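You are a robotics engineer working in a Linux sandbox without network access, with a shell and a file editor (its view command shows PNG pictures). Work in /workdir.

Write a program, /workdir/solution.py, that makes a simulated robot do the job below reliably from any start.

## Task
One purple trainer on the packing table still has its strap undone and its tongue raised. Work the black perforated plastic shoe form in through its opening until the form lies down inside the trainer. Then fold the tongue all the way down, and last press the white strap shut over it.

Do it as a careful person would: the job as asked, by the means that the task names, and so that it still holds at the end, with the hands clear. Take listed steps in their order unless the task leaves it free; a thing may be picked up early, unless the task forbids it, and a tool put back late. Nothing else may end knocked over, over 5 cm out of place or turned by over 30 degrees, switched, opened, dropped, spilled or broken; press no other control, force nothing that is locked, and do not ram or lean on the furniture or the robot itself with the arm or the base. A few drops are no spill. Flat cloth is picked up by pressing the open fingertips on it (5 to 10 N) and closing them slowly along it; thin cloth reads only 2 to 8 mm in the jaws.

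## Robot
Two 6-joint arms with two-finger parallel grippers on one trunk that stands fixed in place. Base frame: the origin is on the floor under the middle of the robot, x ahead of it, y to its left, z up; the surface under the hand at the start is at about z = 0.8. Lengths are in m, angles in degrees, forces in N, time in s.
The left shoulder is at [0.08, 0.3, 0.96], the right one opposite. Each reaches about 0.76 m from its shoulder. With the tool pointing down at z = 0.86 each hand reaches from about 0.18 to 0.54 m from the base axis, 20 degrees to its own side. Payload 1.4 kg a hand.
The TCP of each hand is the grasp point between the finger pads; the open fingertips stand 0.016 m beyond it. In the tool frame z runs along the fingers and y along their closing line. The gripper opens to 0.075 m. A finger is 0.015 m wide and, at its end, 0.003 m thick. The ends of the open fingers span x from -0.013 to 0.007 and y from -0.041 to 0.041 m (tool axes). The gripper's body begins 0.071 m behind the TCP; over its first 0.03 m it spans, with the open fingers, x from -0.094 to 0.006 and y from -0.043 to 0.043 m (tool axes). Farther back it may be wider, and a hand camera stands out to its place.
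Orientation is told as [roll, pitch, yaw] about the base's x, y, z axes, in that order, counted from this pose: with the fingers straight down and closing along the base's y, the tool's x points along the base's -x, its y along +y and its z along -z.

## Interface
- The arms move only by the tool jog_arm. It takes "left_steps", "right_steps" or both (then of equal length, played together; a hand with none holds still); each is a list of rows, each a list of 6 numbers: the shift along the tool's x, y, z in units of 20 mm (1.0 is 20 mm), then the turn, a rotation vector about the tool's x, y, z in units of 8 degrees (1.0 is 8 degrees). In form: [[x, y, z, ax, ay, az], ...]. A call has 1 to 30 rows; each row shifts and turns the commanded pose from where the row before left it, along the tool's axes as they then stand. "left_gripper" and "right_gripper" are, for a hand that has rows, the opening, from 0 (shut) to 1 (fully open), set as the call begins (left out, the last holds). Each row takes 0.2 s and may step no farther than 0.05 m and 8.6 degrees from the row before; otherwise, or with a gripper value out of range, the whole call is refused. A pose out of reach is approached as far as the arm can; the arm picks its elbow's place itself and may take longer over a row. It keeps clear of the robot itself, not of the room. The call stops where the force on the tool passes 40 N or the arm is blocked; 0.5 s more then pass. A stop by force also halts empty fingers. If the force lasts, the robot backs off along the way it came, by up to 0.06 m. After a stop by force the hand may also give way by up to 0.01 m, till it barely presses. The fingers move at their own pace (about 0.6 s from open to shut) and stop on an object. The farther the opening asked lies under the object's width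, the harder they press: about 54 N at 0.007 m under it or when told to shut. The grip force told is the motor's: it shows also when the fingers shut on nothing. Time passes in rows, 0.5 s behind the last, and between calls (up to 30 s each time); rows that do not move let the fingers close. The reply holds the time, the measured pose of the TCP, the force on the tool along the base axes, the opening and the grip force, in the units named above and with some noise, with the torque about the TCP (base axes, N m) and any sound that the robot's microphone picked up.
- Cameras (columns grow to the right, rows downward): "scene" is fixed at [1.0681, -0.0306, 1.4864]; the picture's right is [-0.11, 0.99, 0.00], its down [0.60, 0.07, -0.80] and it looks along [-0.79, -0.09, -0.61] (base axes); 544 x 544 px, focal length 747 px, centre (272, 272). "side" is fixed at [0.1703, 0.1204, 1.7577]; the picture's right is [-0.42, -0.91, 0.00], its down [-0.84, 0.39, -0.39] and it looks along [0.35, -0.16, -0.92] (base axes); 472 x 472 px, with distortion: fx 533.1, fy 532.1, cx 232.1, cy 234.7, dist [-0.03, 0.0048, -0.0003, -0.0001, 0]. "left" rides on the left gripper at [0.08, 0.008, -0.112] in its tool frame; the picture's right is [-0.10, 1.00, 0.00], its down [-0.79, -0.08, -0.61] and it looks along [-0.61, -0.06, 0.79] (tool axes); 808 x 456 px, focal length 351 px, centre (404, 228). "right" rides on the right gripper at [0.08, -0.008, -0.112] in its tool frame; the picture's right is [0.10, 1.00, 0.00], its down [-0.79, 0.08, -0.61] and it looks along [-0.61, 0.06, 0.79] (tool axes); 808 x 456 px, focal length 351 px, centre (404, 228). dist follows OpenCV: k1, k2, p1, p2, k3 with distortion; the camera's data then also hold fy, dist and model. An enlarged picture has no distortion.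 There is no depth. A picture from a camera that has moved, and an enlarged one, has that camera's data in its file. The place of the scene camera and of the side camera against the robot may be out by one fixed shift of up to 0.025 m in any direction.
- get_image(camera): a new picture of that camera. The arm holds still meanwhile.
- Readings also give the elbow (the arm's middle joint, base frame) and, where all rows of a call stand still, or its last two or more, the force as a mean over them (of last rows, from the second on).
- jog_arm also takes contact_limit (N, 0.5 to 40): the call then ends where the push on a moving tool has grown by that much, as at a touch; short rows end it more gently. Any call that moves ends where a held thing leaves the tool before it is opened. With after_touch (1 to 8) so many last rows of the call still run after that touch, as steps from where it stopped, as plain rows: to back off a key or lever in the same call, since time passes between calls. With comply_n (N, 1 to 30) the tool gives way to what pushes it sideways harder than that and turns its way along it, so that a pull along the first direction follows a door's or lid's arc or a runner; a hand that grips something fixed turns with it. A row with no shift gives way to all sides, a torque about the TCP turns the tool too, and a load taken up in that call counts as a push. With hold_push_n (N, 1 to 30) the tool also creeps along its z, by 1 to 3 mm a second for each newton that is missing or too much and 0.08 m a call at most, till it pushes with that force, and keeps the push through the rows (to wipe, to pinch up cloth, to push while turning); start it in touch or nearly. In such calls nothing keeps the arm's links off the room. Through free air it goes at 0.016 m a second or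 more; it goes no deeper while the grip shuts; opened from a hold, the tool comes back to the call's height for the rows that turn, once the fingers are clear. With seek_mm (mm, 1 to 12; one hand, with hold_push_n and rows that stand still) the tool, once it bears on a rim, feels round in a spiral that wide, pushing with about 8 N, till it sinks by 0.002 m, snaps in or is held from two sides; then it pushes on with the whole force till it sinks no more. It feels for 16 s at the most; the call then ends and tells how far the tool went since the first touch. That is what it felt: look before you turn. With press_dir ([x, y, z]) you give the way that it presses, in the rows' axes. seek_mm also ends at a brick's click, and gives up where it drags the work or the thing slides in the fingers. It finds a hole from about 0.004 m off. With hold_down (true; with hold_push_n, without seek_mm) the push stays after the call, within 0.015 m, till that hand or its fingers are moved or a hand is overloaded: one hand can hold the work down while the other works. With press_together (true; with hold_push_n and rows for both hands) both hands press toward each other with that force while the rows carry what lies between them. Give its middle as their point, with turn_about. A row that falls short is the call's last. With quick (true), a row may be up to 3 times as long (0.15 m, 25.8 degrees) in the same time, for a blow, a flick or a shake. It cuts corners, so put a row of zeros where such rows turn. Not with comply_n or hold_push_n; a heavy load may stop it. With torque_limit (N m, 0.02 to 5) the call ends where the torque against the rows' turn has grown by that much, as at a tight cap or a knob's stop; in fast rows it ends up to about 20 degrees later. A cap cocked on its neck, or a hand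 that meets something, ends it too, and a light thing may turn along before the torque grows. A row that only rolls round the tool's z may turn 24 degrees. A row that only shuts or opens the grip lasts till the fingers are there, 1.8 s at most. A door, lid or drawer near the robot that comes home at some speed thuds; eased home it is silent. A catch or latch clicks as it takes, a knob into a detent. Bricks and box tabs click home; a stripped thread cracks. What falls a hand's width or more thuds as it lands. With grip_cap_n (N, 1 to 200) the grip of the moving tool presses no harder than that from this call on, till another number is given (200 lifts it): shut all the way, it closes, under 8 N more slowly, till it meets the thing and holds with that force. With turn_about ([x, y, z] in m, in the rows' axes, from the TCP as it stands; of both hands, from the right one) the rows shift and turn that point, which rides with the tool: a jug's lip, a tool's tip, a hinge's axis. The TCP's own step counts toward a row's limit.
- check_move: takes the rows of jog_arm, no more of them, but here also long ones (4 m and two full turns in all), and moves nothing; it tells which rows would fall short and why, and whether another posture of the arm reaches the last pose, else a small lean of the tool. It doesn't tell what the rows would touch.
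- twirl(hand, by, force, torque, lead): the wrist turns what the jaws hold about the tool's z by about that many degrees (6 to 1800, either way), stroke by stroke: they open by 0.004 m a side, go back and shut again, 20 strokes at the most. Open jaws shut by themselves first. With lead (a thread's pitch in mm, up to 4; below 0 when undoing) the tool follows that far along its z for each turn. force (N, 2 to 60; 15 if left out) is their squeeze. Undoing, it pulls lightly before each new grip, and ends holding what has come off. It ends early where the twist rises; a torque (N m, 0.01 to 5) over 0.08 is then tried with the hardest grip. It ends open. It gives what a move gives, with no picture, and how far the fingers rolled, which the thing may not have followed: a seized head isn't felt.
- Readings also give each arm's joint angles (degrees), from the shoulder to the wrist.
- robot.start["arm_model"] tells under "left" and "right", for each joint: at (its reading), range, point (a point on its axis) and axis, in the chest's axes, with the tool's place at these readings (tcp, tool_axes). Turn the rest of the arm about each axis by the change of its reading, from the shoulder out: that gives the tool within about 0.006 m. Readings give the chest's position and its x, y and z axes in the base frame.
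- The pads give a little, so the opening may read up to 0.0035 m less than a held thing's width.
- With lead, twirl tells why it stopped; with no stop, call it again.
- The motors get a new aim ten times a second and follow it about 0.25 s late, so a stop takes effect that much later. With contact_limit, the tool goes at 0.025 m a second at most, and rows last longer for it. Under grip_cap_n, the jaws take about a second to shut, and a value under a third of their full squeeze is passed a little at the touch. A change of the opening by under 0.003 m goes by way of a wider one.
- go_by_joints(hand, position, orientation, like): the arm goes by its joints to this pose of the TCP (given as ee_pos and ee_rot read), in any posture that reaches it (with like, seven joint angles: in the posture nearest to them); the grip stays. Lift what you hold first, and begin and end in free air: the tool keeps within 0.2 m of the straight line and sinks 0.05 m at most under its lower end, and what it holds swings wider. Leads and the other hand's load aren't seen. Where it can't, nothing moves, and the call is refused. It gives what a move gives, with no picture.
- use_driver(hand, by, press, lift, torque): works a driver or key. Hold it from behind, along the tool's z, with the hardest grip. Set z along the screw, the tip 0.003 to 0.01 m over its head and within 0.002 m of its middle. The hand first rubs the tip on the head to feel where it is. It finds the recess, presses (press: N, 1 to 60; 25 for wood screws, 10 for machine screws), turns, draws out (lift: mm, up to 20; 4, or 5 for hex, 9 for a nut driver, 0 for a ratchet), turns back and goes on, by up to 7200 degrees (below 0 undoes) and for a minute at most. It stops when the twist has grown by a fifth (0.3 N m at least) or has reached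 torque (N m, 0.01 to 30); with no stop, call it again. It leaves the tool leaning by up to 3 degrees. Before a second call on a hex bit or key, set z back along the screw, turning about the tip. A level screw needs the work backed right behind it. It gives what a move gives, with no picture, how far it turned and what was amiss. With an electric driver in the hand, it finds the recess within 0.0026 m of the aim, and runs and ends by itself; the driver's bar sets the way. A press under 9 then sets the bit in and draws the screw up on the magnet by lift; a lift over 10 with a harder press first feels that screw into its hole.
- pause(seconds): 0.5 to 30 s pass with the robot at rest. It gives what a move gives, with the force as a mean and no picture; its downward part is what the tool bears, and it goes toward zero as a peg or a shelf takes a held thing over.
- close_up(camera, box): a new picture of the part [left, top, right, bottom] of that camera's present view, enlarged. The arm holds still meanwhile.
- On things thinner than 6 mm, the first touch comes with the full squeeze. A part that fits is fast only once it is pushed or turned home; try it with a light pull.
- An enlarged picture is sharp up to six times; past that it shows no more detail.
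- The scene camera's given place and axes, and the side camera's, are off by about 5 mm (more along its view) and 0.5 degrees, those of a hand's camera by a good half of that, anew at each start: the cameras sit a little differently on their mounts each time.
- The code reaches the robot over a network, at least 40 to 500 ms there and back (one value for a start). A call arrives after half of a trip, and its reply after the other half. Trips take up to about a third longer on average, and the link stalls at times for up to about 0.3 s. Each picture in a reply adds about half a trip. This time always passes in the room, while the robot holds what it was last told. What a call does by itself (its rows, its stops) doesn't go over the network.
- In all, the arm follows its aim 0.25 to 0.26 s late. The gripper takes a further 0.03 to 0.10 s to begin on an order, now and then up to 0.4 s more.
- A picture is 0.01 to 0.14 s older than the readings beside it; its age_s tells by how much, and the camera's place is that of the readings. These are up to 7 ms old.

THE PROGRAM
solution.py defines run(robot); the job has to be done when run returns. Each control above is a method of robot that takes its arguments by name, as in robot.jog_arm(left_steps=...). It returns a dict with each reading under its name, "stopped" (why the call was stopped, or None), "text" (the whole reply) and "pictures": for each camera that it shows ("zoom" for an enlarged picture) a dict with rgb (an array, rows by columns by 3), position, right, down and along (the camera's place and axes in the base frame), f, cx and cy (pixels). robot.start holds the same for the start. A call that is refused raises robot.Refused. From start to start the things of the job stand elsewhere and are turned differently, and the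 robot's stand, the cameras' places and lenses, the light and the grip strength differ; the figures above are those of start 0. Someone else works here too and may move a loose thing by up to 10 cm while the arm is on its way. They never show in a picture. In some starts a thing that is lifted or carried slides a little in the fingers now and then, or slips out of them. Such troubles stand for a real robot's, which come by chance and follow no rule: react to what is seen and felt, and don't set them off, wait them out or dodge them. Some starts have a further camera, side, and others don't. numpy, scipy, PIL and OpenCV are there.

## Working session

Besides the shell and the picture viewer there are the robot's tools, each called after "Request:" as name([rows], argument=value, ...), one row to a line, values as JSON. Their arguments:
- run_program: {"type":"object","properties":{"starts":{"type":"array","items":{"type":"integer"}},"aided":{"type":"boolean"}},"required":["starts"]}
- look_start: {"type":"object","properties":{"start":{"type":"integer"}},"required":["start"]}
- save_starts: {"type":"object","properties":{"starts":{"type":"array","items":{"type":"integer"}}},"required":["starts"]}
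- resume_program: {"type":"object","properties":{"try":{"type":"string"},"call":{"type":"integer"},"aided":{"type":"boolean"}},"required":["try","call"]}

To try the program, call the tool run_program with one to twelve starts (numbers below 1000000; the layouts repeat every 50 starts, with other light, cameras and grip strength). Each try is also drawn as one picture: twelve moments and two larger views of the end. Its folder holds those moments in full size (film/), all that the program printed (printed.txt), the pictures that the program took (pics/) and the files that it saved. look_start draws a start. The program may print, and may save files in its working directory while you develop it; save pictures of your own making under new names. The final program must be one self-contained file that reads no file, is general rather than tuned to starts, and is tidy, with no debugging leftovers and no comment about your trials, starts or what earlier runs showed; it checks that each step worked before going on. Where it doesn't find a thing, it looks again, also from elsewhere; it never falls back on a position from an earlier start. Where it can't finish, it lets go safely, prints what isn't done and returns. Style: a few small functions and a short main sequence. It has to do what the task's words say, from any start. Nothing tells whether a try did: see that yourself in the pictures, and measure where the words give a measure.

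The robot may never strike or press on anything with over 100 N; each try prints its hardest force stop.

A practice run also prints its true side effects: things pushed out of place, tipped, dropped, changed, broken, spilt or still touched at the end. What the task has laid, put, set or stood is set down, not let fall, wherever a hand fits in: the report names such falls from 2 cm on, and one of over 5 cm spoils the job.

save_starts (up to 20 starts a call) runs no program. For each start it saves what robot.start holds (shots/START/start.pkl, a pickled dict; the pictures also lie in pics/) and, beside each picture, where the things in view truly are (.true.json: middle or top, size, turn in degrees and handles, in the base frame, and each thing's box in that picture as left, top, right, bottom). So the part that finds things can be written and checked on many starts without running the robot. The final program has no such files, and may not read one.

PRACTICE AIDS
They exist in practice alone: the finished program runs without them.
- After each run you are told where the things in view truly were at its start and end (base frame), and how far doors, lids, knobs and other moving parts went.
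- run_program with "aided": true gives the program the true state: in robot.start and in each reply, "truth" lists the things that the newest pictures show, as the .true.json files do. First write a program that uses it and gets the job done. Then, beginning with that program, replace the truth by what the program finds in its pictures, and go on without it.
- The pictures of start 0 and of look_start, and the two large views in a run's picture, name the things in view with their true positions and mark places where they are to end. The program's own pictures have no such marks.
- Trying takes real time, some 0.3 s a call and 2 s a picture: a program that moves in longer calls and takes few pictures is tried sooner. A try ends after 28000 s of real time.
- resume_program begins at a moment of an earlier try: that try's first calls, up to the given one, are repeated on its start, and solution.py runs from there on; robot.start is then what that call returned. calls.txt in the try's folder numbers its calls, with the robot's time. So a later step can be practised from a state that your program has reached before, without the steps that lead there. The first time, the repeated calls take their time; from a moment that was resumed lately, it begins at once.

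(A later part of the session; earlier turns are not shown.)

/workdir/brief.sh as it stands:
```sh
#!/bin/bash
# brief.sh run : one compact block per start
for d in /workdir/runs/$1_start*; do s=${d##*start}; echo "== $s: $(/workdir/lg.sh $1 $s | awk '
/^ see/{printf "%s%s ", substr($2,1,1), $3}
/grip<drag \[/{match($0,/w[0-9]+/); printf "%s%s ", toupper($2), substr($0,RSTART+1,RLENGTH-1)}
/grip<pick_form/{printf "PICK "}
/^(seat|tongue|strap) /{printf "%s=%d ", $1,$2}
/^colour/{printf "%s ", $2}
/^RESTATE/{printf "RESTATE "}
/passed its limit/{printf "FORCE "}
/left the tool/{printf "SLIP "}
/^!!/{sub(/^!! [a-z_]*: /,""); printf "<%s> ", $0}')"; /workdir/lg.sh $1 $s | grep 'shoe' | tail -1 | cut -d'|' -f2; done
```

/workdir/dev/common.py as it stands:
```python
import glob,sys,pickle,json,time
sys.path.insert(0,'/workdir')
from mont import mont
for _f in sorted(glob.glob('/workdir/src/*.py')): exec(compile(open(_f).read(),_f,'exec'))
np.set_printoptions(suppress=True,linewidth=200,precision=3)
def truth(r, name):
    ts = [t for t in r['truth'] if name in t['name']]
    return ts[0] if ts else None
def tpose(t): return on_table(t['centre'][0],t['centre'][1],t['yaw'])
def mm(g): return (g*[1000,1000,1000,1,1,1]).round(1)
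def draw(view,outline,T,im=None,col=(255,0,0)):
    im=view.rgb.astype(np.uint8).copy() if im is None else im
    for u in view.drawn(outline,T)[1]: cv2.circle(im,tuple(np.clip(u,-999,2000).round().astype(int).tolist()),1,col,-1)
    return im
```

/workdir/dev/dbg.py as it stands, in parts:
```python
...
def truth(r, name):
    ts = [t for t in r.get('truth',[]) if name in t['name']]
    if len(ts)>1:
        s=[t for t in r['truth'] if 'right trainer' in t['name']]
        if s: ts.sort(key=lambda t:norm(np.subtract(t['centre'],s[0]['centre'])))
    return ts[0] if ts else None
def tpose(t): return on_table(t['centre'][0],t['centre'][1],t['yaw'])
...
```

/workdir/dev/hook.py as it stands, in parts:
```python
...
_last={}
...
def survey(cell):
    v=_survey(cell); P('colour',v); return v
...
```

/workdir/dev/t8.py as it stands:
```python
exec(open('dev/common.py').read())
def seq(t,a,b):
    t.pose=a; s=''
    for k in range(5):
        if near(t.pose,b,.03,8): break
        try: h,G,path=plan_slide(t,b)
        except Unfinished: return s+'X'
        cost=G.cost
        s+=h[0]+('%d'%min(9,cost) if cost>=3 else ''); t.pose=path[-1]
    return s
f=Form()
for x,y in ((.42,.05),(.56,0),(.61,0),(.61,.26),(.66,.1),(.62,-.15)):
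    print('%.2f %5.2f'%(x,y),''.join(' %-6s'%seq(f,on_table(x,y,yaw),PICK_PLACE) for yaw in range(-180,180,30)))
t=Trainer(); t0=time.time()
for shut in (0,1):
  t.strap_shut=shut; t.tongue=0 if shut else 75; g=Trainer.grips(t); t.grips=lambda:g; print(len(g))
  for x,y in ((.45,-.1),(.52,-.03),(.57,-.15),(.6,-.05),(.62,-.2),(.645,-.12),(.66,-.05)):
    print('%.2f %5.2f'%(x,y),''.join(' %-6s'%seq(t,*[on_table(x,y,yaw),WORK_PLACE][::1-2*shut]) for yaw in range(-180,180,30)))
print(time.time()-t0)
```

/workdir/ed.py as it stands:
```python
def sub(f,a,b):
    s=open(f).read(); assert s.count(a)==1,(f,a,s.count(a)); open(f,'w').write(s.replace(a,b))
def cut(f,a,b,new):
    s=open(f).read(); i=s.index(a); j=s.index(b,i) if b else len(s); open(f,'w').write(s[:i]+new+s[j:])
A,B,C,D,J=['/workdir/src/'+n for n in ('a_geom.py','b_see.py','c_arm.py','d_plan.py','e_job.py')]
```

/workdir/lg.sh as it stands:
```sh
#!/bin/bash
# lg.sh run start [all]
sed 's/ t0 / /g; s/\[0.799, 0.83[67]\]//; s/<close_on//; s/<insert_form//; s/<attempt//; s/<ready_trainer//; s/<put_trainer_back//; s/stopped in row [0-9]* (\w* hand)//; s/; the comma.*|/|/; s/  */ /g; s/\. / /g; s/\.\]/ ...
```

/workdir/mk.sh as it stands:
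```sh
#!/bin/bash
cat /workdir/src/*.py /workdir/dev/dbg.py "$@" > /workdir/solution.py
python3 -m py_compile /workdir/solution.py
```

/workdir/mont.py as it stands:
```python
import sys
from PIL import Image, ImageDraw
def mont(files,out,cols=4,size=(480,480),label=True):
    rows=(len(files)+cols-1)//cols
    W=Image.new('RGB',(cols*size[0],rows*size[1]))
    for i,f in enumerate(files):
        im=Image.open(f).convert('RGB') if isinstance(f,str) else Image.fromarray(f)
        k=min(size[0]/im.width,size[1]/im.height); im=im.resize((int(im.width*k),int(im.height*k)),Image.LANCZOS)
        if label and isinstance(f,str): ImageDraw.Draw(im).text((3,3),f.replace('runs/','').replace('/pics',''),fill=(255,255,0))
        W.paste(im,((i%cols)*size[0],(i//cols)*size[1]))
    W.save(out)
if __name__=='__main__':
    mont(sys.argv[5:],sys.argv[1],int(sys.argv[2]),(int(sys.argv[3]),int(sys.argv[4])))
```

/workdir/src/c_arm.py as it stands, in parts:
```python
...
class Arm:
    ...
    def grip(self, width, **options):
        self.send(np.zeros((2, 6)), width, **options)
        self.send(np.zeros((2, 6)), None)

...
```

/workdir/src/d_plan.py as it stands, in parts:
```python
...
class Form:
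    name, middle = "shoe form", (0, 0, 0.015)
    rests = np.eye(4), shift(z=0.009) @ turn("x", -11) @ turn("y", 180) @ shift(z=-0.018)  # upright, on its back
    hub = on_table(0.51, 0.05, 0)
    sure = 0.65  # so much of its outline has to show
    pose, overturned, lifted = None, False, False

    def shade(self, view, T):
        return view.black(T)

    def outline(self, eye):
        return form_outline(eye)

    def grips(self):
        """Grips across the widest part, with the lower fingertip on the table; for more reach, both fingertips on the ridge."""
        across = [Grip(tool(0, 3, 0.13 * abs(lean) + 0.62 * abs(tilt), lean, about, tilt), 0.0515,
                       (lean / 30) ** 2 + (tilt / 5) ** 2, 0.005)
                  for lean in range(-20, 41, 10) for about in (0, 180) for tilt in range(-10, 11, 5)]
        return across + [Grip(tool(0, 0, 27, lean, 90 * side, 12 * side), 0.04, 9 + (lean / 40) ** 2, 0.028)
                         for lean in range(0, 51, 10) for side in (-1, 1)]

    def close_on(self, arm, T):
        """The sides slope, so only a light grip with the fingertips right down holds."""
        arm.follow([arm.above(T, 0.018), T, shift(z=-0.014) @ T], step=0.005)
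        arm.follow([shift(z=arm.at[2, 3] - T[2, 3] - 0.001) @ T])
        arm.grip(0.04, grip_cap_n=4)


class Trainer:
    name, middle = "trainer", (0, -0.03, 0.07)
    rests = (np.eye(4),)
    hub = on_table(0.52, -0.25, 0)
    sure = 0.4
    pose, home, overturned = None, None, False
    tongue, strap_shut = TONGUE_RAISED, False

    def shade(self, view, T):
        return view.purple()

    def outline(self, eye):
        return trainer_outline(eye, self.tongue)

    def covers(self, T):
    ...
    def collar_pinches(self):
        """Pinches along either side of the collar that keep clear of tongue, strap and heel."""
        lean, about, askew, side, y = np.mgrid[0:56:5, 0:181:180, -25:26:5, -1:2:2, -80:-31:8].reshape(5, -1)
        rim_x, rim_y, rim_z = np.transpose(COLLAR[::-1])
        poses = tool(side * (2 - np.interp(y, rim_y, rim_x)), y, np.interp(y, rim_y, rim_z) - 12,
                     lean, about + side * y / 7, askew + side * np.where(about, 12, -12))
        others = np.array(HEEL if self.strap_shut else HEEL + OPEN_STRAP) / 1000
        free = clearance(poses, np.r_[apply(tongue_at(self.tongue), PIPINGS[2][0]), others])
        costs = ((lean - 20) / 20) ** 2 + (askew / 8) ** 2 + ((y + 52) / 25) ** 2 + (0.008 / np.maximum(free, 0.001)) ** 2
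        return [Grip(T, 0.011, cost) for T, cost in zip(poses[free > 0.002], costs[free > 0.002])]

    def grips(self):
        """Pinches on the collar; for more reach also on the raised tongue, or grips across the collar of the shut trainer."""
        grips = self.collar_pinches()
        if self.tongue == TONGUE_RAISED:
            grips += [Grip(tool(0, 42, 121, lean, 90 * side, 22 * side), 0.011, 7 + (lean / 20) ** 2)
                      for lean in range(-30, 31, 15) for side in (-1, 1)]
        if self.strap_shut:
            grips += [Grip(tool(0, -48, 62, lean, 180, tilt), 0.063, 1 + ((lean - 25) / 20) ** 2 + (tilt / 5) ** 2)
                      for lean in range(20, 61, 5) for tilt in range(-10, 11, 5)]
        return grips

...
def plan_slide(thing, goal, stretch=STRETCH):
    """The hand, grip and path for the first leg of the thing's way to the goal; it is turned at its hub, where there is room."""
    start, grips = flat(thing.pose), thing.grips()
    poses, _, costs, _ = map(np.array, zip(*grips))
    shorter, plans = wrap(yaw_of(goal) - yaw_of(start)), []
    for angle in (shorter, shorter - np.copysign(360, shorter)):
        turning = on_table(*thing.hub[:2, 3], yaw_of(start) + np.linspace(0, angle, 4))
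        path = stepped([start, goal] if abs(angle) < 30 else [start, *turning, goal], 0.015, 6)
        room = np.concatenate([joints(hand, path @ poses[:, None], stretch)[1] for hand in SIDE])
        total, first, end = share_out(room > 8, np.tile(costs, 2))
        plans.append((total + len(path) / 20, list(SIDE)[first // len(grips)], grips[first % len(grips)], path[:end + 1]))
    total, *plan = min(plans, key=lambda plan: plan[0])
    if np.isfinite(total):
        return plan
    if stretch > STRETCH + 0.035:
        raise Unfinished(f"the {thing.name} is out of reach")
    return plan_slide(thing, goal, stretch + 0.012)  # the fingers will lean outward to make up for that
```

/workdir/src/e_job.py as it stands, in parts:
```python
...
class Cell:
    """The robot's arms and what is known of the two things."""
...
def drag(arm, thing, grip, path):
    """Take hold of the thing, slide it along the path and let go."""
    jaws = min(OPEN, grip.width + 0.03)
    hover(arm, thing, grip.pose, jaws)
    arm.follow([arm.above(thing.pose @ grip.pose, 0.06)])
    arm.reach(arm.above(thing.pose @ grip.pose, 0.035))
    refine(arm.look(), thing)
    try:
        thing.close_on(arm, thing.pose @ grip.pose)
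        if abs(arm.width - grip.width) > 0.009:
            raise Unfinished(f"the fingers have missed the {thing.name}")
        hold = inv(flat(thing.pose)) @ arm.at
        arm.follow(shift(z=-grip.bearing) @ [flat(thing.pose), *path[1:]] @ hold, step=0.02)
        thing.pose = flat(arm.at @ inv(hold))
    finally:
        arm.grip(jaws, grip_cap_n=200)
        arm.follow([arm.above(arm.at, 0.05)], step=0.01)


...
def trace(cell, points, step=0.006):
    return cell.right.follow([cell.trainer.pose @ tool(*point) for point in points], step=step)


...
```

Request:
run_program(starts=[60,50,52,55,59,63], aided=true)

```text
start 60: the program ran to its end; ended at 341 s after 152 calls; force stops 0; side effects: none; picture: runs/052_start60/film.png
truly, at the start (base frame, m): small shoe form middle [0.514, 0.036, 0.818], turned 97.0 degrees; small purple right trainer middle [0.543, -0.149, 0.852], turned -11.0 degrees; shoe tongue middle [0.551, -0.117, 0.903], turned to 75.0 degrees (shut 0.0, open 75.0); hook-and-loop strap middle [0.485, -0.135, 0.882], turned to 88.0 degrees (shut 0.0, open 88.0); inner side of the collar middle [0.51, -0.177, 0.871], turned to -0.0 degrees (shut 0.0, open 28.0); strap end middle [0.466, -0.13, 0.936], turned to 70.4 degrees (shut 0.0, open 70.0); outer side of the collar middle [0.565, -0.187, 0.871], turned to -0.0 degrees (shut 0.0, open 28.0); check card middle [0.73, 0.19, 0.8], turned -88.0 degrees; outer side of the collar middle [0.765, -0.379, 0.871], turned to -0.0 degrees (shut 0.0, open 28.0); inner side of the collar middle [0.77, -0.435, 0.871], turned to -0.0 degrees (shut 0.0, open 28.0); crepe rubber block middle [0.71, 0.06, 0.81], turned -78.0 degrees; strap end middle [0.802, -0.373, 0.869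], turned to -0.0 degrees (shut 0.0, open 70.0); shoe tongue middle [0.797, -0.405, 0.879], turned to -0.0 degrees (shut 0.0, open 75.0); small purple left trainer middle [0.801, -0.405, 0.852], turned -86.0 degrees; hook-and-loop strap middle [0.805, -0.422, 0.883], turned to -0.0 degrees (shut 0.0, open 88.0); top drawer middle [0.662, 0.58, 0.661], slid to 0.0 (shut 0.0, open 0.415)
truly, at the end (base frame, m): small shoe form middle [0.551, -0.149, 0.84], turned -16.0 degrees; small purple right trainer middle [0.548, -0.153, 0.852], turned -10.0 degrees; shoe tongue middle [0.548, -0.157, 0.879], turned to -0.0 degrees (shut 0.0, open 75.0); hook-and-loop strap middle [0.532, -0.147, 0.883], turned to -0.0 degrees (shut 0.0, open 88.0); inner side of the collar middle [0.515, -0.181, 0.871], turned to -0.0 degrees (shut 0.0, open 28.0)
truly, parts that move: shoe tongue turns from 0 (shut) to 75 (open) degrees: 75 at the start, 75 to 75 on the way, 75 at the end; hook-and-loop strap turns from 0 (shut) to 88 (open) degrees: 88 at the start, 88 to 88 on the way, 88 at the end; inner side of the collar turns from 0 (shut) to 28 (open) degrees: -0 at the start, -0 to -0 on the way, -0 at the end; strap end turns from 0 (shut) to 70 (open) degrees: 70.4 at the start, 70.4 to 70.4 on the way, 70.4 at the end; outer side of the collar turns from 0 (shut) to 28 (open) degrees: -0 at the start, -0 to -0 on the way, -0 at the end; outer side of the collar turns from 0 (shut) to 28 (open) degrees: -0 at the start, -0 to -0 on the way, -0 at the end; inner side of the collar turns from 0 (shut) to 28 (open) degrees: -0 at the start, -0 to -0 on the way, -0 at the end; strap end turns from 0 (shut) to 70 (open) degrees: -0 at the start, -0 to -0 on the way, -0 at the end

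start 50: the program ran to its end; ended at 277 s after 132 calls; force stops 0; side effects: none; picture: runs/052_start50/film.png
truly, at the start (base frame, m): small shoe form middle [0.459, 0.069, 0.818], turned 46.0 degrees; small purple right trainer middle [0.567, -0.144, 0.852], turned 160.0 degrees; shoe tongue middle [0.555, -0.175, 0.903], turned to 75.0 degrees (shut 0.0, open 75.0); hook-and-loop strap middle [0.622, -0.168, 0.882], turned to 88.0 degrees (shut 0.0, open 88.0); outer side of the collar middle [0.552, -0.103, 0.871], turned to -0.0 degrees (shut 0.0, open 28.0); inner side of the collar middle [0.605, -0.122, 0.871], turned to -0.0 degrees (shut 0.0, open 28.0); strap end middle [0.641, -0.175, 0.936], turned to 70.4 degrees (shut 0.0, open 70.0); check card middle [0.73, 0.19, 0.8], turned -88.0 degrees; outer side of the collar middle [0.765, -0.379, 0.871], turned to -0.0 degrees (shut 0.0, open 28.0); inner side of the collar middle [0.77, -0.435, 0.871], turned to -0.0 degrees (shut 0.0, open 28.0); crepe rubber block middle [0.71, 0.06, 0.81], turned -78.0 degrees; strap end middle [0.802, -0.373, 0.869], turned to -0.0 degrees (shut 0.0, open 70.0); shoe tongue middle [0.797, -0.405, 0.879], turned to -0.0 degrees (shut 0.0, open 75.0); small purple left trainer middle [0.801, -0.405, 0.852], turned -86.0 degrees; hook-and-loop strap middle [0.805, -0.422, 0.883], turned to -0.0 degrees (shut 0.0, open 88.0); top drawer middle [0.662, 0.58, 0.661], slid to 0.0 (shut 0.0, open 0.415)
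truly, at the end (base frame, m): small shoe form middle [0.564, -0.147, 0.84], turned 161.0 degrees; small purple right trainer middle [0.564, -0.153, 0.852], turned 159.0 degrees; shoe tongue middle [0.565, -0.149, 0.879], turned to -0.0 degrees (shut 0.0, open 75.0); hook-and-loop strap middle [0.579, -0.161, 0.883], turned to -0.0 degrees (shut 0.0, open 88.0); strap end middle [0.533, -0.145, 0.869], turned to -0.0 degrees (shut 0.0, open 70.0)
truly, parts that move: shoe tongue turns from 0 (shut) to 75 (open) degrees: 75 at the start, 75 to 75 on the way, 75 at the end; hook-and-loop strap turns from 0 (shut) to 88 (open) degrees: 88 at the start, 88 to 88 on the way, 88 at the end; outer side of the collar turns from 0 (shut) to 28 (open) degrees: -0 at the start, -0 to -0 on the way, -0 at the end; inner side of the collar turns from 0 (shut) to 28 (open) degrees: -0 at the start, -0 to -0 on the way, -0 at the end; strap end turns from 0 (shut) to 70 (open) degrees: 70.4 at the start, 70.4 to 70.4 on the way, 70.4 at the end; outer side of the collar turns from 0 (shut) to 28 (open) degrees: -0 at the start, -0 to -0 on the way, -0 at the end; inner side of the collar turns from 0 (shut) to 28 (open) degrees: -0 at the start, -0 to -0 on the way, -0 at the end; strap end turns from 0 (shut) to 70 (open) degrees: -0 at the start, -0 to -0 on the way, -0 at the end

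start 52: the program ran to its end; ended at 325 s after 139 calls; force stops 0; side effects: none; picture: runs/052_start52/film.png
truly, at the start (base frame, m): small shoe form middle [0.509, 0.006, 0.818], turned 39.0 degrees; small purple right trainer middle [0.563, -0.23, 0.852], turned -50.0 degrees; shoe tongue middle [0.589, -0.209, 0.903], turned to 75.0 degrees (shut 0.0, open 75.0); hook-and-loop strap middle [0.527, -0.182, 0.882], turned to 88.0 degrees (shut 0.0, open 88.0); inner side of the collar middle [0.52, -0.23, 0.871], turned to -0.0 degrees (shut 0.0, open 28.0); outer side of the collar middle [0.556, -0.273, 0.871], turned to -0.0 degrees (shut 0.0, open 28.0); strap end middle [0.514, -0.167, 0.936], turned to 70.4 degrees (shut 0.0, open 70.0); check card middle [0.73, 0.19, 0.8], turned -88.0 degrees; outer side of the collar middle [0.765, -0.379, 0.871], turned to -0.0 degrees (shut 0.0, open 28.0); crepe rubber block middle [0.71, 0.06, 0.81], turned -78.0 degrees; small purple left trainer middle [0.801, -0.405, 0.852], turned -86.0 degrees; top drawer middle [0.662, 0.58, 0.661], slid to 0.0 (shut 0.0, open 0.415)
truly, at the end (base frame, m): small shoe form middle [0.549, -0.237, 0.84], turned -49.0 degrees; small purple right trainer middle [0.547, -0.235, 0.852], turned -48.0 degrees; shoe tongue middle [0.544, -0.239, 0.879], turned to -0.0 degrees (shut 0.0, open 75.0); hook-and-loop strap middle [0.538, -0.221, 0.883], turned to -0.0 degrees (shut 0.0, open 88.0); inner side of the collar middle [0.504, -0.238, 0.871], turned to -0.0 degrees (shut 0.0, open 28.0); outer side of the collar middle [0.542, -0.279, 0.871], turned to -0.0 degrees (shut 0.0, open 28.0); strap end middle [0.571, -0.257, 0.869], turned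 to -0.0 degrees (shut 0.0, open 70.0)
truly, parts that move: shoe tongue turns from 0 (shut) to 75 (open) degrees: 75 at the start, -0 to 75 on the way, -0 at the end; hook-and-loop strap turns from 0 (shut) to 88 (open) degrees: 88 at the start, -0 to 88 on the way, -0 at the end; inner side of the collar turns from 0 (shut) to 28 (open) degrees: -0 at the start, -0 to 2.4 on the way, -0 at the end; outer side of the collar turns from 0 (shut) to 28 (open) degrees: -0 at the start, -0 to -0 on the way, -0 at the end; strap end turns from 0 (shut) to 70 (open) degrees: 70.4 at the start, -0 to 70.4 on the way, -0 at the end; outer side of the collar turns from 0 (shut) to 28 (open) degrees: -0 at the start, -0 to -0 on the way, -0 at the end; top drawer slides from 0 (shut) to 415 (open) mm: 0 at the start, 0 to 0 on the way, 0 at the end; outer side of the collar turns from 0 (shut) to 28 (open) degrees: -0 at the start, -0 to -0 on the way, -0 at the end
insert_form: the shoe form is not where it was

start 55: the program ran to its end; ended at 427 s after 256 calls; force stops 0; side effects: shoe p was pushed out of place; picture: runs/052_start55/film.png
truly, at the start (base frame, m): small shoe form middle [0.6, 0.164, 0.818], turned -109.0 degrees; small purple right trainer middle [0.643, -0.197, 0.852], turned 16.0 degrees; shoe tongue middle [0.635, -0.165, 0.903], turned to 75.0 degrees (shut 0.0, open 75.0); hook-and-loop strap middle [0.585, -0.211, 0.882], turned to 88.0 degrees (shut 0.0, open 88.0); strap end middle [0.566, -0.216, 0.936], turned to 70.4 degrees (shut 0.0, open 70.0); inner side of the collar middle [0.627, -0.237, 0.871], turned to -0.0 degrees (shut 0.0, open 28.0); outer side of the collar middle [0.681, -0.221, 0.871],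 turned to -0.0 degrees (shut 0.0, open 28.0); check card middle [0.73, 0.19, 0.8], turned -88.0 degrees; outer side of the collar middle [0.765, -0.379, 0.871], turned to -0.0 degrees (shut 0.0, open 28.0); inner side of the collar middle [0.77, -0.435, 0.871], turned to -0.0 degrees (shut 0.0, open 28.0); crepe rubber block middle [0.71, 0.06, 0.81], turned -78.0 degrees; strap end middle [0.802, -0.373, 0.869], turned to -0.0 degrees (shut 0.0, open 70.0); shoe tongue middle [0.797, -0.405, 0.879], turned to -0.0 degrees (shut 0.0, open 75.0); small purple left trainer middle [0.801, -0.405, 0.852], turned -86.0 degrees; hook-and-loop strap middle [0.805, -0.422, 0.883], turned to -0.0 degrees (shut 0.0, open 88.0); top drawer middle [0.662, 0.58, 0.661], slid to 0.0 (shut 0.0, open 0.415)
truly, at the end (base frame, m): small shoe form middle [0.542, -0.238, 0.84], turned 18.0 degrees; small purple right trainer middle [0.541, -0.239, 0.852], turned 21.0 degrees; shoe tongue middle [0.543, -0.243, 0.879], turned to -0.0 degrees (shut 0.0, open 75.0); hook-and-loop strap middle [0.524, -0.243, 0.883], turned to -0.0 degrees (shut 0.0, open 88.0); inner side of the collar middle [0.528, -0.281, 0.871], turned to -0.0 degrees (shut 0.0, open 28.0); outer side of the collar middle [0.58, -0.26, 0.871], turned to -0.0 degrees (shut 0.0, open 28.0); strap end middle [0.57, -0.225, 0.869], turned to -0.0 degrees (shut 0.0, open 70.0)
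truly, parts that move: shoe tongue turns from 0 (shut) to 75 (open) degrees: 75 at the start, 75 to 75 on the way, 75 at the end; hook-and-loop strap turns from 0 (shut) to 88 (open) degrees: 88 at the start, 88 to 88 on the way, 88 at the end; strap end turns from 0 (shut) to 70 (open) degrees: 70.4 at the start, 70.4 to 70.4 on the way, 70.4 at the end; inner side of the collar turns from 0 (shut) to 28 (open) degrees: -0 at the start, -0 to -0 on the way, -0 at the end; outer side of the collar turns from 0 (shut) to 28 (open) degrees: -0 at the start, -0 to -0 on the way, -0 at the end; outer side of the collar turns from 0 (shut) to 28 (open) degrees: -0 at the start, -0 to -0 on the way, -0 at the end; inner side of the collar turns from 0 (shut) to 28 (open) degrees: -0 at the start, -0 to -0 on the way, -0 at the end; strap end turns from 0 (shut) to 70 (open) degrees: -0 at the start, -0 to -0 on the way, -0 at the end
insert_form: a finger came down on the trainer
put_trainer_back: a finger came down on the trainer
put_trainer_back: a finger came down on the trainer
put_trainer_back: a finger came down on the trainer
put_trainer_back: a finger came down on the trainer
put_trainer_back: a finger came down on the trainer
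put_trainer_back: a finger came down on the trainer
put_trainer_back: a finger came down on the trainer
put_trainer_back: a finger came down on the trainer
put_trainer_back: a finger came down on the trainer
put_trainer_back: a finger came down on the trainer
Not done: put_trainer_back

start 59: the program ran to its end; ended at 270 s after 119 calls; force stops 0; side effects: none; picture: runs/052_start59/film.png
truly, at the start (base frame, m): small shoe form middle [0.548, 0.139, 0.818], turned -46.0 degrees; small purple right trainer middle [0.482, -0.105, 0.852], turned -137.0 degrees; shoe tongue middle [0.504, -0.13, 0.903], turned to 75.0 degrees (shut 0.0, open 75.0); hook-and-loop strap middle [0.528, -0.067, 0.882], turned to 88.0 degrees (shut 0.0, open 88.0); outer side of the collar middle [0.438, -0.101, 0.871], turned to -0.0 degrees (shut 0.0, open 28.0); inner side of the collar middle [0.479, -0.062, 0.871], turned to -0.0 degrees (shut 0.0, open 28.0); strap end middle [0.543, -0.053, 0.936], turned to 70.4 degrees (shut 0.0, open 70.0); check card middle [0.73, 0.24, 0.8], turned -88.0 degrees; crepe rubber block middle [0.71, 0.11, 0.81], turned -78.0 degrees; small purple left trainer middle [0.801, -0.355, 0.852], turned -86.0 degrees
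truly, at the end (base frame, m): small shoe form middle [0.476, -0.104, 0.84], turned -140.0 degrees; small purple right trainer middle [0.479, -0.105, 0.852], turned -139.0 degrees; shoe tongue middle [0.476, -0.102, 0.879], turned to -0.0 degrees (shut 0.0, open 75.0); hook-and-loop strap middle [0.494, -0.096, 0.883], turned to -0.0 degrees (shut 0.0, open 88.0); strap end middle [0.457, -0.129, 0.869], turned to -0.0 degrees (shut 0.0, open 70.0); outer side of the collar middle [0.436, -0.099, 0.871], turned to -0.0 degrees (shut 0.0, open 28.0)
truly, parts that move: shoe tongue turns from 0 (shut) to 75 (open) degrees: 75 at the start, -0 to 75 on the way, -0 at the end; hook-and-loop strap turns from 0 (shut) to 88 (open) degrees: 88 at the start, -0 to 88 on the way, -0 at the end; outer side of the collar turns from 0 (shut) to 28 (open) degrees: -0 at the start, -0 to 9 on the way, -0 at the end; inner side of the collar turns from 0 (shut) to 28 (open) degrees: -0 at the start, -0 to 9 on the way, -0 at the end; strap end turns from 0 (shut) to 70 (open) degrees: 70.4 at the start, -0 to 70.4 on the way, -0 at the end; strap end turns from 0 (shut) to 70 (open) degrees: 70.4 at the start, 70.4 to 70.4 on the way, 70.4 at the end; strap end turns from 0 (shut) to 70 (open) degrees: -0 at the start, -0 to -0 on the way, -0 at the end; strap end turns from 0 (shut) to 70 (open) degrees: 70.4 at the start, 70.4 to 70.4 on the way, 70.4 at the end

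start 63: the program ran to its end; ended at 319 s after 135 calls; force stops 0; side effects: none; picture: runs/052_start63/film.png
truly, at the start (base frame, m): small shoe form middle [0.565, -0.005, 0.818], turned 127.0 degrees; small purple right trainer middle [0.557, -0.276, 0.852], turned 90.0 degrees; shoe tongue middle [0.524, -0.275, 0.903], turned to 75.0 degrees (shut 0.0, open 75.0); hook-and-loop strap middle [0.554, -0.335, 0.882], turned to 88.0 degrees (shut 0.0, open 88.0); strap end middle [0.554, -0.356, 0.936], turned to 70.4 degrees (shut 0.0, open 70.0); inner side of the collar middle [0.591, -0.303, 0.871], turned to -0.0 degrees (shut 0.0, open 28.0); outer side of the collar middle [0.59, -0.247, 0.871], turned to -0.0 degrees (shut 0.0, open 28.0); check card middle [0.73, 0.14, 0.8], turned -88.0 degrees; outer side of the collar middle [0.765, -0.429, 0.871], turned to -0.0 degrees (shut 0.0, open 28.0); inner side of the collar middle [0.77, -0.485, 0.871], turned to -0.0 degrees (shut 0.0, open 28.0); top drawer middle [0.662, 0.53, 0.661], slid to 0.0 (shut 0.0, open 0.415); strap end middle [0.802, -0.423, 0.869], turned to -0.0 degrees (shut 0.0, open 70.0); shoe tongue middle [0.797, -0.455, 0.879], turned to -0.0 degrees (shut 0.0, open 75.0); small purple left trainer middle [0.801, -0.455, 0.852], turned -86.0 degrees; crepe rubber block middle [0.71, 0.01, 0.81], turned -78.0 degrees; hook-and-loop strap middle [0.805, -0.472, 0.883], turned to -0.0 degrees (shut 0.0, open 88.0)
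truly, at the end (base frame, m): small shoe form middle [0.558, -0.264, 0.843], turned 91.0 degrees; small purple right trainer middle [0.555, -0.266, 0.852], turned 90.0 degrees; shoe tongue middle [0.559, -0.265, 0.879], turned to -0.0 degrees (shut 0.0, open 75.0); hook-and-loop strap middle [0.552, -0.283, 0.883], turned to -0.0 degrees (shut 0.0, open 88.0); strap end middle [0.552, -0.234, 0.869], turned to -0.0 degrees (shut 0.0, open 70.0); inner side of the collar middle [0.588, -0.294, 0.871], turned to -0.0 degrees (shut 0.0, open 28.0); outer side of the collar middle [0.588, -0.237, 0.871], turned to -0.0 degrees (shut 0.0, open 28.0)
truly, parts that move: shoe tongue turns from 0 (shut) to 75 (open) degrees: 75 at the start, 75 to 75 on the way, 75 at the end; hook-and-loop strap turns from 0 (shut) to 88 (open) degrees: 88 at the start, 88 to 88 on the way, 88 at the end; strap end turns from 0 (shut) to 70 (open) degrees: 70.4 at the start, 70.4 to 70.4 on the way, 70.4 at the end; inner side of the collar turns from 0 (shut) to 28 (open) degrees: -0 at the start, -0 to -0 on the way, -0 at the end; outer side of the collar turns from 0 (shut) to 28 (open) degrees: -0 at the start, -0 to -0 on the way, -0 at the end; outer side of the collar turns from 0 (shut) to 28 (open) degrees: -0 at the start, -0 to -0 on the way, -0 at the end; inner side of the collar turns from 0 (shut) to 28 (open) degrees: -0 at the start, -0 to -0 on the way, -0 at the end; top drawer slides from 0 (shut) to 415 (open) mm: 0 at the start, 0 to 0 on the way, 0 at the end
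```

```bash
cd /workdir && ./brief.sh 052; grep -h -E '^rgb' runs/052_start*/log.txt | awk '{gsub(/[][]/,""); a[$2]=a[$2]" "int($4)"/"$6} END{for(k in a)print k,a[k]}'; for s in 60 50 52 55 59 63; do ./lg.sh 052 $s | grep -B1 'grip<carry' | head -1; done
```

```text
== 50: t.99 t.84 t.82 R7 f1.00 f1.00 f1.00 L52 f1.00 f.76 L52 t.90 purple f.95 f.85 f.92 t.80 f.90 t.78 seat=53 t.88 black t.88 black tongue=80 t.78 purple t.79 purple strap=85 t.78 white t.83 t.70 R71 
 shoe [.564 -.153] 159 form [2 -6 40] y2 t3 [.819 .861] tg -0 st -0.0
== 52: t.99 t.83 t.64 R8 f1.00 f.30 <the form is not where it was> f1.00 f1.00 f.88 L52 f1.00 f.81 L50 t.77 purple f.99 f.88 f.90 t.70 f.86 t.69 seat=61 t.75 black t.65 black tongue=91 t.80 purple t.81 purple strap=90 t.78 white t.68 t.64 R8 
 shoe [.547 -.235] -48 form [3 0 40] y-1 t3 [.819 .861] tg -0 st -0.0
== 55: t.94 t.84 t.51 <a finger came down on the trainer> t.83 t.81 R9 t.87 t.88 R7 f.96 f.97 f.86 L53 f1.00 f.71 L53 t.84 purple f.90 f.88 f.94 t.76 f.96 t.83 seat=59 t.93 black t.89 black tongue=91 t.81 purple t.83 purple strap=93 t.80 white t.85 t.74 R69 t.93 t.84 <a finger came down on the trainer> t.91 t.79 <a finger came down on the trainer> t.91 t.84 <a finger came down on the trainer> t.93 t.88 <a finger came down on the trainer> t.94 t.78 <a finger came down on the trainer> t.93 t.87 <a finger came down on the trainer> t.93 t.88 <a finger came down on the trainer> t.92 t.84 <a finger came down on the trainer> t.93 t.87 <a finger came down on the trainer> t.93 t.81 <a finger came down on the trainer> <!! Not done: put_trainer_back> 
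 shoe [.541 -.239] 21 form [1 1 40] y-3 t3 [.819 .861] tg -0 st -0.0
== 59: t.99 t.86 t.61 R8 f.92 f.87 f.63 L52 t.92 purple f.95 f.86 f.86 t.68 f.88 t.78 seat=55 t.91 black t.92 black tongue=85 t.84 purple t.78 purple strap=85 t.78 white t.73 t.61 R9 
 shoe [.479 -.105] -139 form [2 -3 40] y-1 t3 [.819 .861] tg -0 st -0.0
== 60: t.90 t.82 t.67 R8 f1.00 f1.00 f.82 R52 f1.00 f.81 L53 t.90 purple f.92 f.94 f.84 t.60 f.86 t.78 seat=56 t.89 black t.92 black tongue=88 t.79 purple t.80 purple strap=93 t.79 white t.83 t.74 R68 t.68 t.55 R8 
 shoe [.548 -.153] -10 form [2 4 40] y-6 t2 [.819 .86] tg -0 st -0.0
== 63: t.82 t.87 t.79 R7 f1.00 f1.00 f.89 R53 f1.00 f.78 L53 t.79 purple f.94 f.89 f.88 t.82 f.84 t.72 seat=56 t.61 black t.89 black tongue=82 t.81 purple t.79 purple strap=91 t.78 white t.81 t.78 R69 
 shoe [.555 -.266] 90 form [2 -3 43] y1 t6 [.819 .868] tg -0 st -0.0
purple  96/0.24 155/0.26 151/0.24 100/0.26 157/0.24 158/0.25 92/0.21 159/0.19 159/0.20 83/0.21 159/0.22 170/0.22 82/0.22 131/0.23 131/0.23 105/0.24 156/0.25 161/0.24
white  255/0.00 254/-0.02 237/-0.01 243/-0.00 229/-0.00 255/0.00
black  35/0.06 40/0.06 44/0.09 73/0.05 60/0.02 63/0.02 55/0.02 56/0.02 36/0.02 40/0.06 76/0.04 67/0.04
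196s r lead_form<carry_form [1.7 0.3 -0.9] w1 F2 | shoe [.499 -.323] 171 form [2 8 59] y-5 t24 [.819 .899]
170s r lead_form<carry_form [-1 0.1 1.9] w1 F2 | shoe [.506 -.322] 178 form [3 0 66] y-4 t28 [.823 .909]
205s r lead_form<carry_form [1.7 -0.3 6.5] w1 F3 | shoe [.501 -.326] 176 form [4 0 66] y-5 t23 [.827 .906]
203s r lead_form<carry_form [-0 -0.6 2.9] w0 F2 | shoe [.509 -.322] -174 form [4 1 66] y-5 t23 [.826 .905]
150s r lead_form<carry_form [-0.5 2.1 0.4] w0 F0 | shoe [.502 -.331] -179 form [5 1 65] y-4 t30 [.821 .91]
200s r lead_form<carry_form [-0.2 2.5 9.7] w0 F5 | shoe [.516 -.319 .853] -177 t1 form [1 -4 70] y-3 t22 [.832 .908] ci 3.0
```

```bash
cd /workdir && ./lg.sh 052 55 | sed -n '1,12p' | cut -c1-170; ./lg.sh 052 55 | grep -A24 'colour white' | cut -c1-170; python3 mont.py m.png 3 530 300 runs/052_start55/d0[23]*.png runs/052_start55/d2[5-8]*.png
```

```text
 see trainer .94 [14 1.3 -0.1 -0.2 -0.1 0.3]
plan right w .011 cost 19.2 to [.547 -.239] 16.0
21s r travel<hover [1 1.3 8.6] w41 F-1 | shoe [.643 -.197] 16 form [58 359 18] y-125 
 see trainer .84 [3.4 8.3 -0.8 0.3 1.4 0.4]
 see trainer .51 [5.5 6.5 0.3 0.3 1.4 0.2]
27s r close_on<drag [4.7 2.5 21 ] w41 F7 | shoe [.643 -.197] 17 form [64 358 18] y-126 
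29s r grip<drag<bring [4.7 2.5 20.9] w41 F6 | 
31s r drag<bring [0 -0.6 0.1] w41 F-2 | shoe [.644 -.197] 17 form [63 358 18] y-126 
!! insert_form: a finger came down on the trainer
plan right w .011 cost 11.4 to [.545 -.238] 16.0
 see trainer .83 [-3.2 -0.2 -7.3 0.2 1.7 -0.6]
 see trainer .81 [-2.1 -2.8 -6.8 0.2 1.7 -0.8]
colour white
plan right w .063 cost 1 to [.547 -.239] 16.0
 see trainer .85 [0.4 4.4 -4.1 0.5 1.2 -0.5]
 see trainer .74 [0.3 8.3 -3.7 0.6 1.2 -0.9]
288s r grip<drag [-1.8 -1.4 2 ] w69 F1 | shoe [.512 -.321] -176 form [3 1 40] y-2 t3 [.819 .861] tg -0 st -0.0
296s r drag<bring [-8 -4.3 0.7] w69 F1 | shoe [.535 -.236 .853] 17 t1 form [2 0 40] y-3 t3 [.819 .862] tg -0 st -0.0
298s r grip<drag<bring [-4.7 -3.5 0.6] w75 F0 | shoe [.536 -.236] 17 form [2 2 40] y-3 t3 [.819 .86] tg -0 st -0.0
300s r drag<bring [0.9 -1.1 -1.6] w75 F0 | shoe [.536 -.236] 17 form [2 1 40] y-2 t3 [.819 .86] tg -0 st -0.0
plan right w .011 cost 10.1 to [.642 -0.2 ] 16.0
 see trainer .93 [-1.9 -4.4 -9.2 0.1 0.9 -0.3]
 see trainer .84 [-1.3 -6.1 -8.5 0.1 0.9 -0.2]
312s r close_on<drag [11.3 0.3 18.7] w41 F7 | shoe [.536 -.236] 17 form [2 0 40] y-2 t3 [.819 .861] tg -0 st -0.0
314s r grip<drag<bring [11.3 0.3 18.7] w41 F4 | shoe [.536 -.236] 17 form [2 0 40] y-2 t3 [.819 .86] tg -0 st -0.0
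316s r drag<bring [0.9 -1.3 -0.4] w41 F-0 | shoe [.538 -.237] 19 form [3 1 40] y-3 t3 [.819 .86] tg -0 st -0.0
!! put_trainer_back: a finger came down on the trainer
plan right w .011 cost 10.1 to [.642 -0.2 ] 16.0
 see trainer .91 [-4.7 0.1 -5.7 1.2 2.3 -1 ]
 see trainer .79 [-4 -0.8 -5.9 1.1 2.2 -0.7]
324s r close_on<drag [8.6 -0.4 16.5] w41 F4 | shoe [.538 -.237] 19 form [2 2 40] y-3 t3 [.819 .86] tg -0 st -0.0
326s r grip<drag<bring [8.6 -0.3 16.6] w41 F6 | shoe [.538 -.237] 19 form [2 2 40] y-3 t3 [.819 .861] tg -0 st -0.0
327s r drag<bring [0.2 0.1 -1.3] w41 F-2 | shoe [.538 -.237] 19 form [2 2 40] y-3 t3 [.819 .86] tg -0 st -0.0
!! put_trainer_back: a finger came down on the trainer
plan right w .011 cost 10.1 to [.642 -0.2 ] 16.0
 see trainer .91 [-3.1 -2 -7.7 0.7 1.5 -0.9]
 see trainer .84 [-2.3 -3.2 -7.2 0.6 1.5 -0.6]
```

View /workdir/m.png

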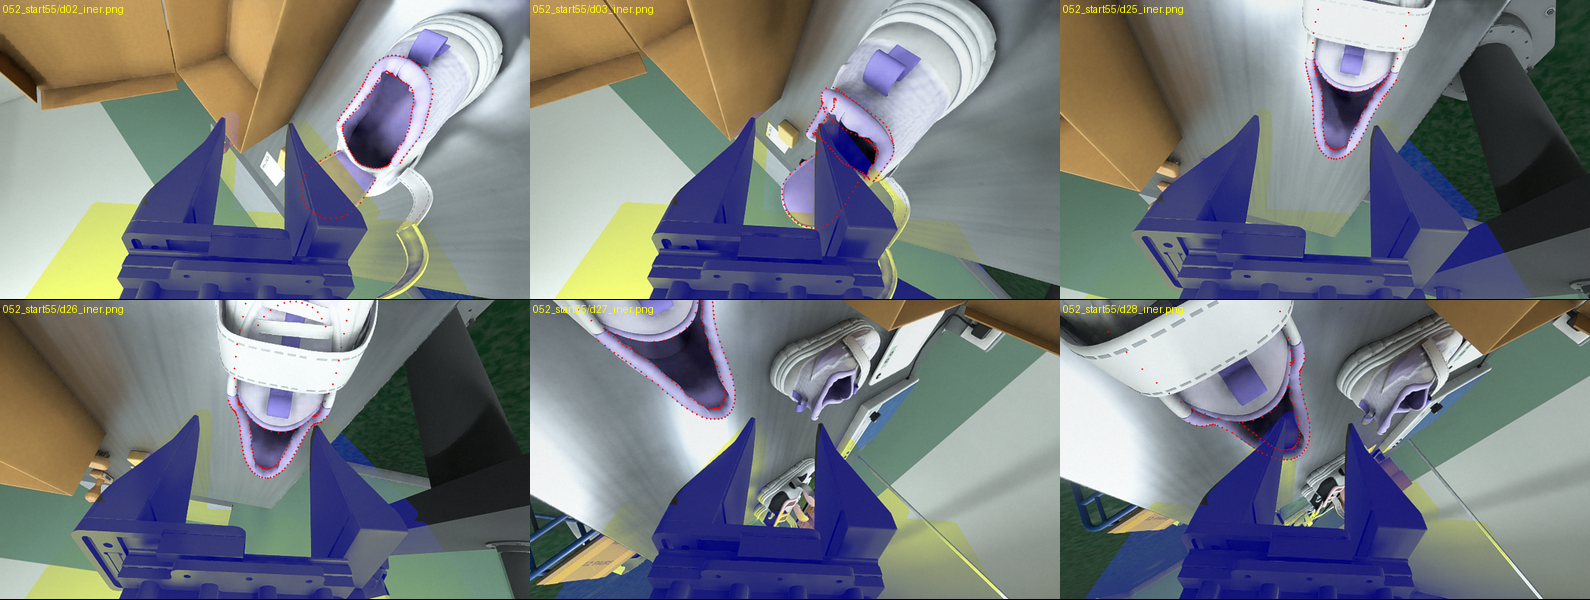

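```bash
cd /workdir && cat > e_.py <<'EOF'
from ed import *
sub(D,'''"""Pinches along either side of the collar that keep clear of tongue, strap and heel."""
        lean, about, askew, side, y = np.mgrid[0:56:5, 0:181:180, -25:26:5, -1:2:2, -80:-31:8]''','''"""Pinches along either side of the collar, which may splay outward, that keep clear of tongue, strap and heel."""
        lean, about, splay, side, y = np.mgrid[0:56:5, 0:181:180, -10:36:5, -1:2:2, -80:-31:8]''')
sub(D,"askew + side * np.where(about, 12, -12))","(splay - 12) * np.where(about, -side, side))")
sub(D,"(askew / 8) ** 2","((splay - 4) / 10) ** 2")
sub(D,"for lean in range(-30, 31, 15) for side","for lean in range(-30, 41, 10) for side")
sub(D,"7 + (lean / 20) ** 2)","7 + (lean / 25) ** 2)")
sub(D,'''    shorter, plans =''','''    for failed in thing.failed_grips:
        costs += 4 * (norm((poses - failed) * [2, 2, 2, 40], axis=(1, 2)) < 1)
    shorter, plans =''')
sub(D,"    pose, overturned, lifted = None, False, False\n","    pose, overturned, lifted, failed_grips = None, False, False, ()\n")
sub(D,"    pose, home, overturned = None, None, False\n","    pose, home, overturned, failed_grips = None, None, False, ()\n")
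sub(J,'''    finally:
        arm.grip(jaws''','''    except Unfinished:
        thing.failed_grips += (grip.pose,)
        raise
    finally:
        arm.grip(jaws''')
EOF
python3 e_.py; python3 dev/t8.py | tail -17; awk '$2>203 && $2<222' runs/052_start63/calls.txt; ./lg.sh 052 63 | grep -A6 'grip<carry'; awk '$2>243 && $2<252' runs/051_start54/calls.txt
```

```text
1539
0.45 -0.10  r      r      r      r      r      r      r      r      r      r      r      r     
0.52 -0.03  r      r      r      r      r      r      rr     rr     rr     r      r      r     
0.57 -0.15  r      r      r      r      r      r      rr     rr     r      r      r      r     
0.60 -0.05  r3     lr     r      r      r      r      rr     r9r    r8r    r7r    r3     r3    
0.62 -0.20  r      r      r      r      r      rr     rr     rr     rr     r      r      r     
0.65 -0.12  r5     l5r    r      r      r      rr     r3r    r9r    r8r    r7r    r5r    r4    
0.66 -0.05  r8     l4r    lr     r      r      rr     r9r    r9r    r9r    r7r    l9r5r  r8    
689
0.45 -0.10  r      r      r      r      r      r      r      r      r      r      r      r     
0.52 -0.03  r      r      r      r      r      r      rr     rl     r      r      r      r     
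0.57 -0.15  r      r      r      r      r      r      rr     r      r      r      r      r     
0.60 -0.05  r6     rl3    r      r      r      r      rr3    rr6    rr3    r      r      r     
0.62 -0.20  r4     r3     r      r      r      rr     rr3    rr4    r      r      r      r     
0.65 -0.12  r8     r4     r3     r      r      rr     rr4    rr8    rr4    r      r      r3    
0.66 -0.05  r9     rl6    rl5    r      r      rr4    rr9    rr9    rr8    rr4    rr3    rr5   
25.66523504257202
81 207.5 s jog_arm
82 209.0 s jog_arm
83 210.2 s jog_arm
84 212.1 s jog_arm
85 217.2 s jog_arm
86 218.7 s jog_arm
87 220.8 s jog_arm
203s r grip<carry_form<fetch_form [0.7 1.2 12.2] w10 F-0 | shoe [.519 -.318] -178 form [2 -0 57] y-3 t23 [.818 .895] ci 3.0
208s r lead_form<carry_form [-0.4 -0.1 -0.9] w10 F-3 | shoe [.519 -.318] -178 form [2 -4 44] y0 t6 [.819 .868]
210s r grip<press<press [-0.4 -0.1 -0.7] w16 F-3 | 
217s r trace<press [-3 -34 57] w16 F14 | shoe [.519 -.318] -178 form [2 -7 45] y0 t3 [.824 .866]
219s r trace<press [-1 -31 64] w16 F-2 | shoe [.519 -.318] -178 form [2 -7 45] y0 t3 [.824 .865]
seat 56
226s r grip<survey<survey [2.1 0.8 -3.5] w75 F1 | 
160 243.4 s jog_arm
161 243.6 s check_move
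162 247.7 s jog_arm
163 249.0 s jog_arm
164 250.2 s jog_arm
165 250.4 s check_move
```

```bash
cd /workdir && cat > dev/e24.py <<'EOF'
def run(robot):
    cell=Cell(robot); cell.trainer.pose=tpose(truth(robot.start,'right trainer')); cell.park=lambda but=None:None
    survey(cell)
    cell.right.grip(.016)
    trace(cell,[(0,-22,140,20)],.02)
    for pts in ([(0,-38,100,20),(0,-40,65,20)],[(0,-36,42,20)],[(0,-25,36,20)],[(0,-12,32,20)],[(7,-12,28,20)],[(-7,-12,28,20)],[(0,-12,25,20)]):
        _last['st']=None; trace(cell,pts)
    trace(cell,[(0,-20,62,20)],.003); trace(cell,[(0,-25,135,20)],.012)
EOF
./mk.sh dev/hook.py dev/e24.py
```

```text
(no output)
```

Request:
resume_program(try="052_start63", call=81, aided=true)

```text
start 63: the program ran to its end; ended at 244 s after 20 calls; force stops 0; side effects: shoe p was pushed out of place; picture: runs/053_start63/film.png
truly, at the start (base frame, m): small shoe form middle [0.565, -0.005, 0.818], turned 127.0 degrees; small purple right trainer middle [0.557, -0.276, 0.852], turned 90.0 degrees; shoe tongue middle [0.524, -0.275, 0.903], turned to 75.0 degrees (shut 0.0, open 75.0); hook-and-loop strap middle [0.554, -0.335, 0.882], turned to 88.0 degrees (shut 0.0, open 88.0); strap end middle [0.554, -0.356, 0.936], turned to 70.4 degrees (shut 0.0, open 70.0); inner side of the collar middle [0.591, -0.303, 0.871], turned to -0.0 degrees (shut 0.0, open 28.0); outer side of the collar middle [0.59, -0.247, 0.871], turned to -0.0 degrees (shut 0.0, open 28.0); check card middle [0.73, 0.14, 0.8], turned -88.0 degrees; outer side of the collar middle [0.765, -0.429, 0.871], turned to -0.0 degrees (shut 0.0, open 28.0); inner side of the collar middle [0.77, -0.485, 0.871], turned to -0.0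 degrees (shut 0.0, open 28.0); top drawer middle [0.662, 0.53, 0.661], slid to 0.0 (shut 0.0, open 0.415); strap end middle [0.802, -0.423, 0.869], turned to -0.0 degrees (shut 0.0, open 70.0); shoe tongue middle [0.797, -0.455, 0.879], turned to -0.0 degrees (shut 0.0, open 75.0); small purple left trainer middle [0.801, -0.455, 0.852], turned -86.0 degrees; crepe rubber block middle [0.71, 0.01, 0.81], turned -78.0 degrees; hook-and-loop strap middle [0.805, -0.472, 0.883], turned to -0.0 degrees (shut 0.0, open 88.0)
truly, at the end (base frame, m): small shoe form middle [0.518, -0.314, 0.843], turned -178.0 degrees; small purple right trainer middle [0.52, -0.318, 0.852], turned -179.0 degrees; shoe tongue middle [0.52, -0.351, 0.903], turned to 74.8 degrees (shut 0.0, open 75.0); hook-and-loop strap middle [0.579, -0.319, 0.882], turned to 88.0 degrees (shut 0.0, open 88.0); strap end middle [0.6, -0.319, 0.936], turned to 70.4 degrees (shut 0.0, open 70.0); inner side of the collar middle [0.547, -0.283, 0.871], turned to -0.0 degrees (shut 0.0, open 28.0); outer side of the collar middle [0.49, -0.285, 0.871], turned to -0.0 degrees (shut 0.0, open 28.0); outer side of the collar middle [0.765, -0.429, 0.871], turned to -0.0 degrees (shut 0.0, open 28.0); strap end middle [0.802, -0.423, 0.869], turned to -0.0 degrees (shut 0.0, open 70.0); inner side of the collar middle [0.77, -0.485, 0.871], turned to -0.0 degrees (shut 0.0, open 28.0); shoe tongue middle [0.797, -0.455, 0.879], turned to -0.0 degrees (shut 0.0, open 75.0); hook-and-loop strap middle [0.805, -0.472, 0.883], turned to -0.0 degrees (shut 0.0, open 88.0); small purple left trainer middle [0.801, -0.455, 0.852], turned -86.0 degrees; shoe box middle [0.86, -0.21, 0.855], turned -180.0 degrees;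 crepe rubber block middle [0.71, 0.01, 0.81], turned -78.0 degrees
truly, parts that move: shoe tongue turns from 0 (shut) to 75 (open) degrees: 75 at the start, 75 to 75 on the way, 75 at the end; hook-and-loop strap turns from 0 (shut) to 88 (open) degrees: 88 at the start, 88 to 88 on the way, 88 at the end; strap end turns from 0 (shut) to 70 (open) degrees: 70.4 at the start, 70.4 to 70.4 on the way, 70.4 at the end; inner side of the collar turns from 0 (shut) to 28 (open) degrees: -0 at the start, -0 to -0 on the way, -0 at the end; outer side of the collar turns from 0 (shut) to 28 (open) degrees: -0 at the start, -0 to -0 on the way, -0 at the end; outer side of the collar turns from 0 (shut) to 28 (open) degrees: -0 at the start, -0 to -0 on the way, -0 at the end; inner side of the collar turns from 0 (shut) to 28 (open) degrees: -0 at the start, -0 to -0 on the way, -0 at the end; top drawer slides from 0 (shut) to 415 (open) mm: 0 at the start, 0 to 0 on the way, 0 at the end
```

```bash
cd /workdir && ./lg.sh 053 63
```

```text
216s r travel<survey [1.4 0.4 9.7] w10 F2 | shoe [.519 -.318] -178 form [2 -4 44] y0 t6 [.819 .868]
218s r grip<survey<survey [1.4 0.3 9.4] w75 F2 | 
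 see trainer .58 [11.1 -3.9 3.5 0.1 -2 -1.6]
rgb black [70 64 88] .17
colour black
222s r grip<run<<module> [1 0.2 8.8] w16 F-1 | 
228s r trace<run [-2 -40 72] w16 F1 | shoe [.519 -.318] -178 form [2 -4 44] y0 t6 [.819 .868]
230s r trace<run [-2 -37 61] w16 F4 | shoe [.519 -.318] -178 form [2 -5 44] y0 t5 [.821 .867] ci 3.2
232s r trace<run [-2 -33 59] w16 F7 | shoe [.519 -.318] -179 form [2 -5 44] y1 t3 [.823 .865] ci 2.2
234s r trace<run [-3 -23 57] w16 F6 | shoe [.52 -.318] -179 form [2 -4 43] y1 t6 [.819 .867] ci 3.8
236s r trace<run [-3 -23 57] w16 F9 | shoe [.52 -.318] -179 form [2 -4 43] y1 t6 [.819 .867] ci 2.4
238s r trace<run [-4 -23 56] w16 F4 | shoe [.52 -.318] -179 form [2 -4 43] y1 t6 [.819 .867] ci 7.4
240s r trace<run [-4 -22 56] w16 F11 | shoe [.52 -.318] -179 form [2 -4 43] y1 t6 [.819 .867] ci 6.1
242s r trace<run [-3 -20 71] w16 F-0 | shoe [.52 -.318] -179 form [2 -4 43] y1 t6 [.819 .866]
```

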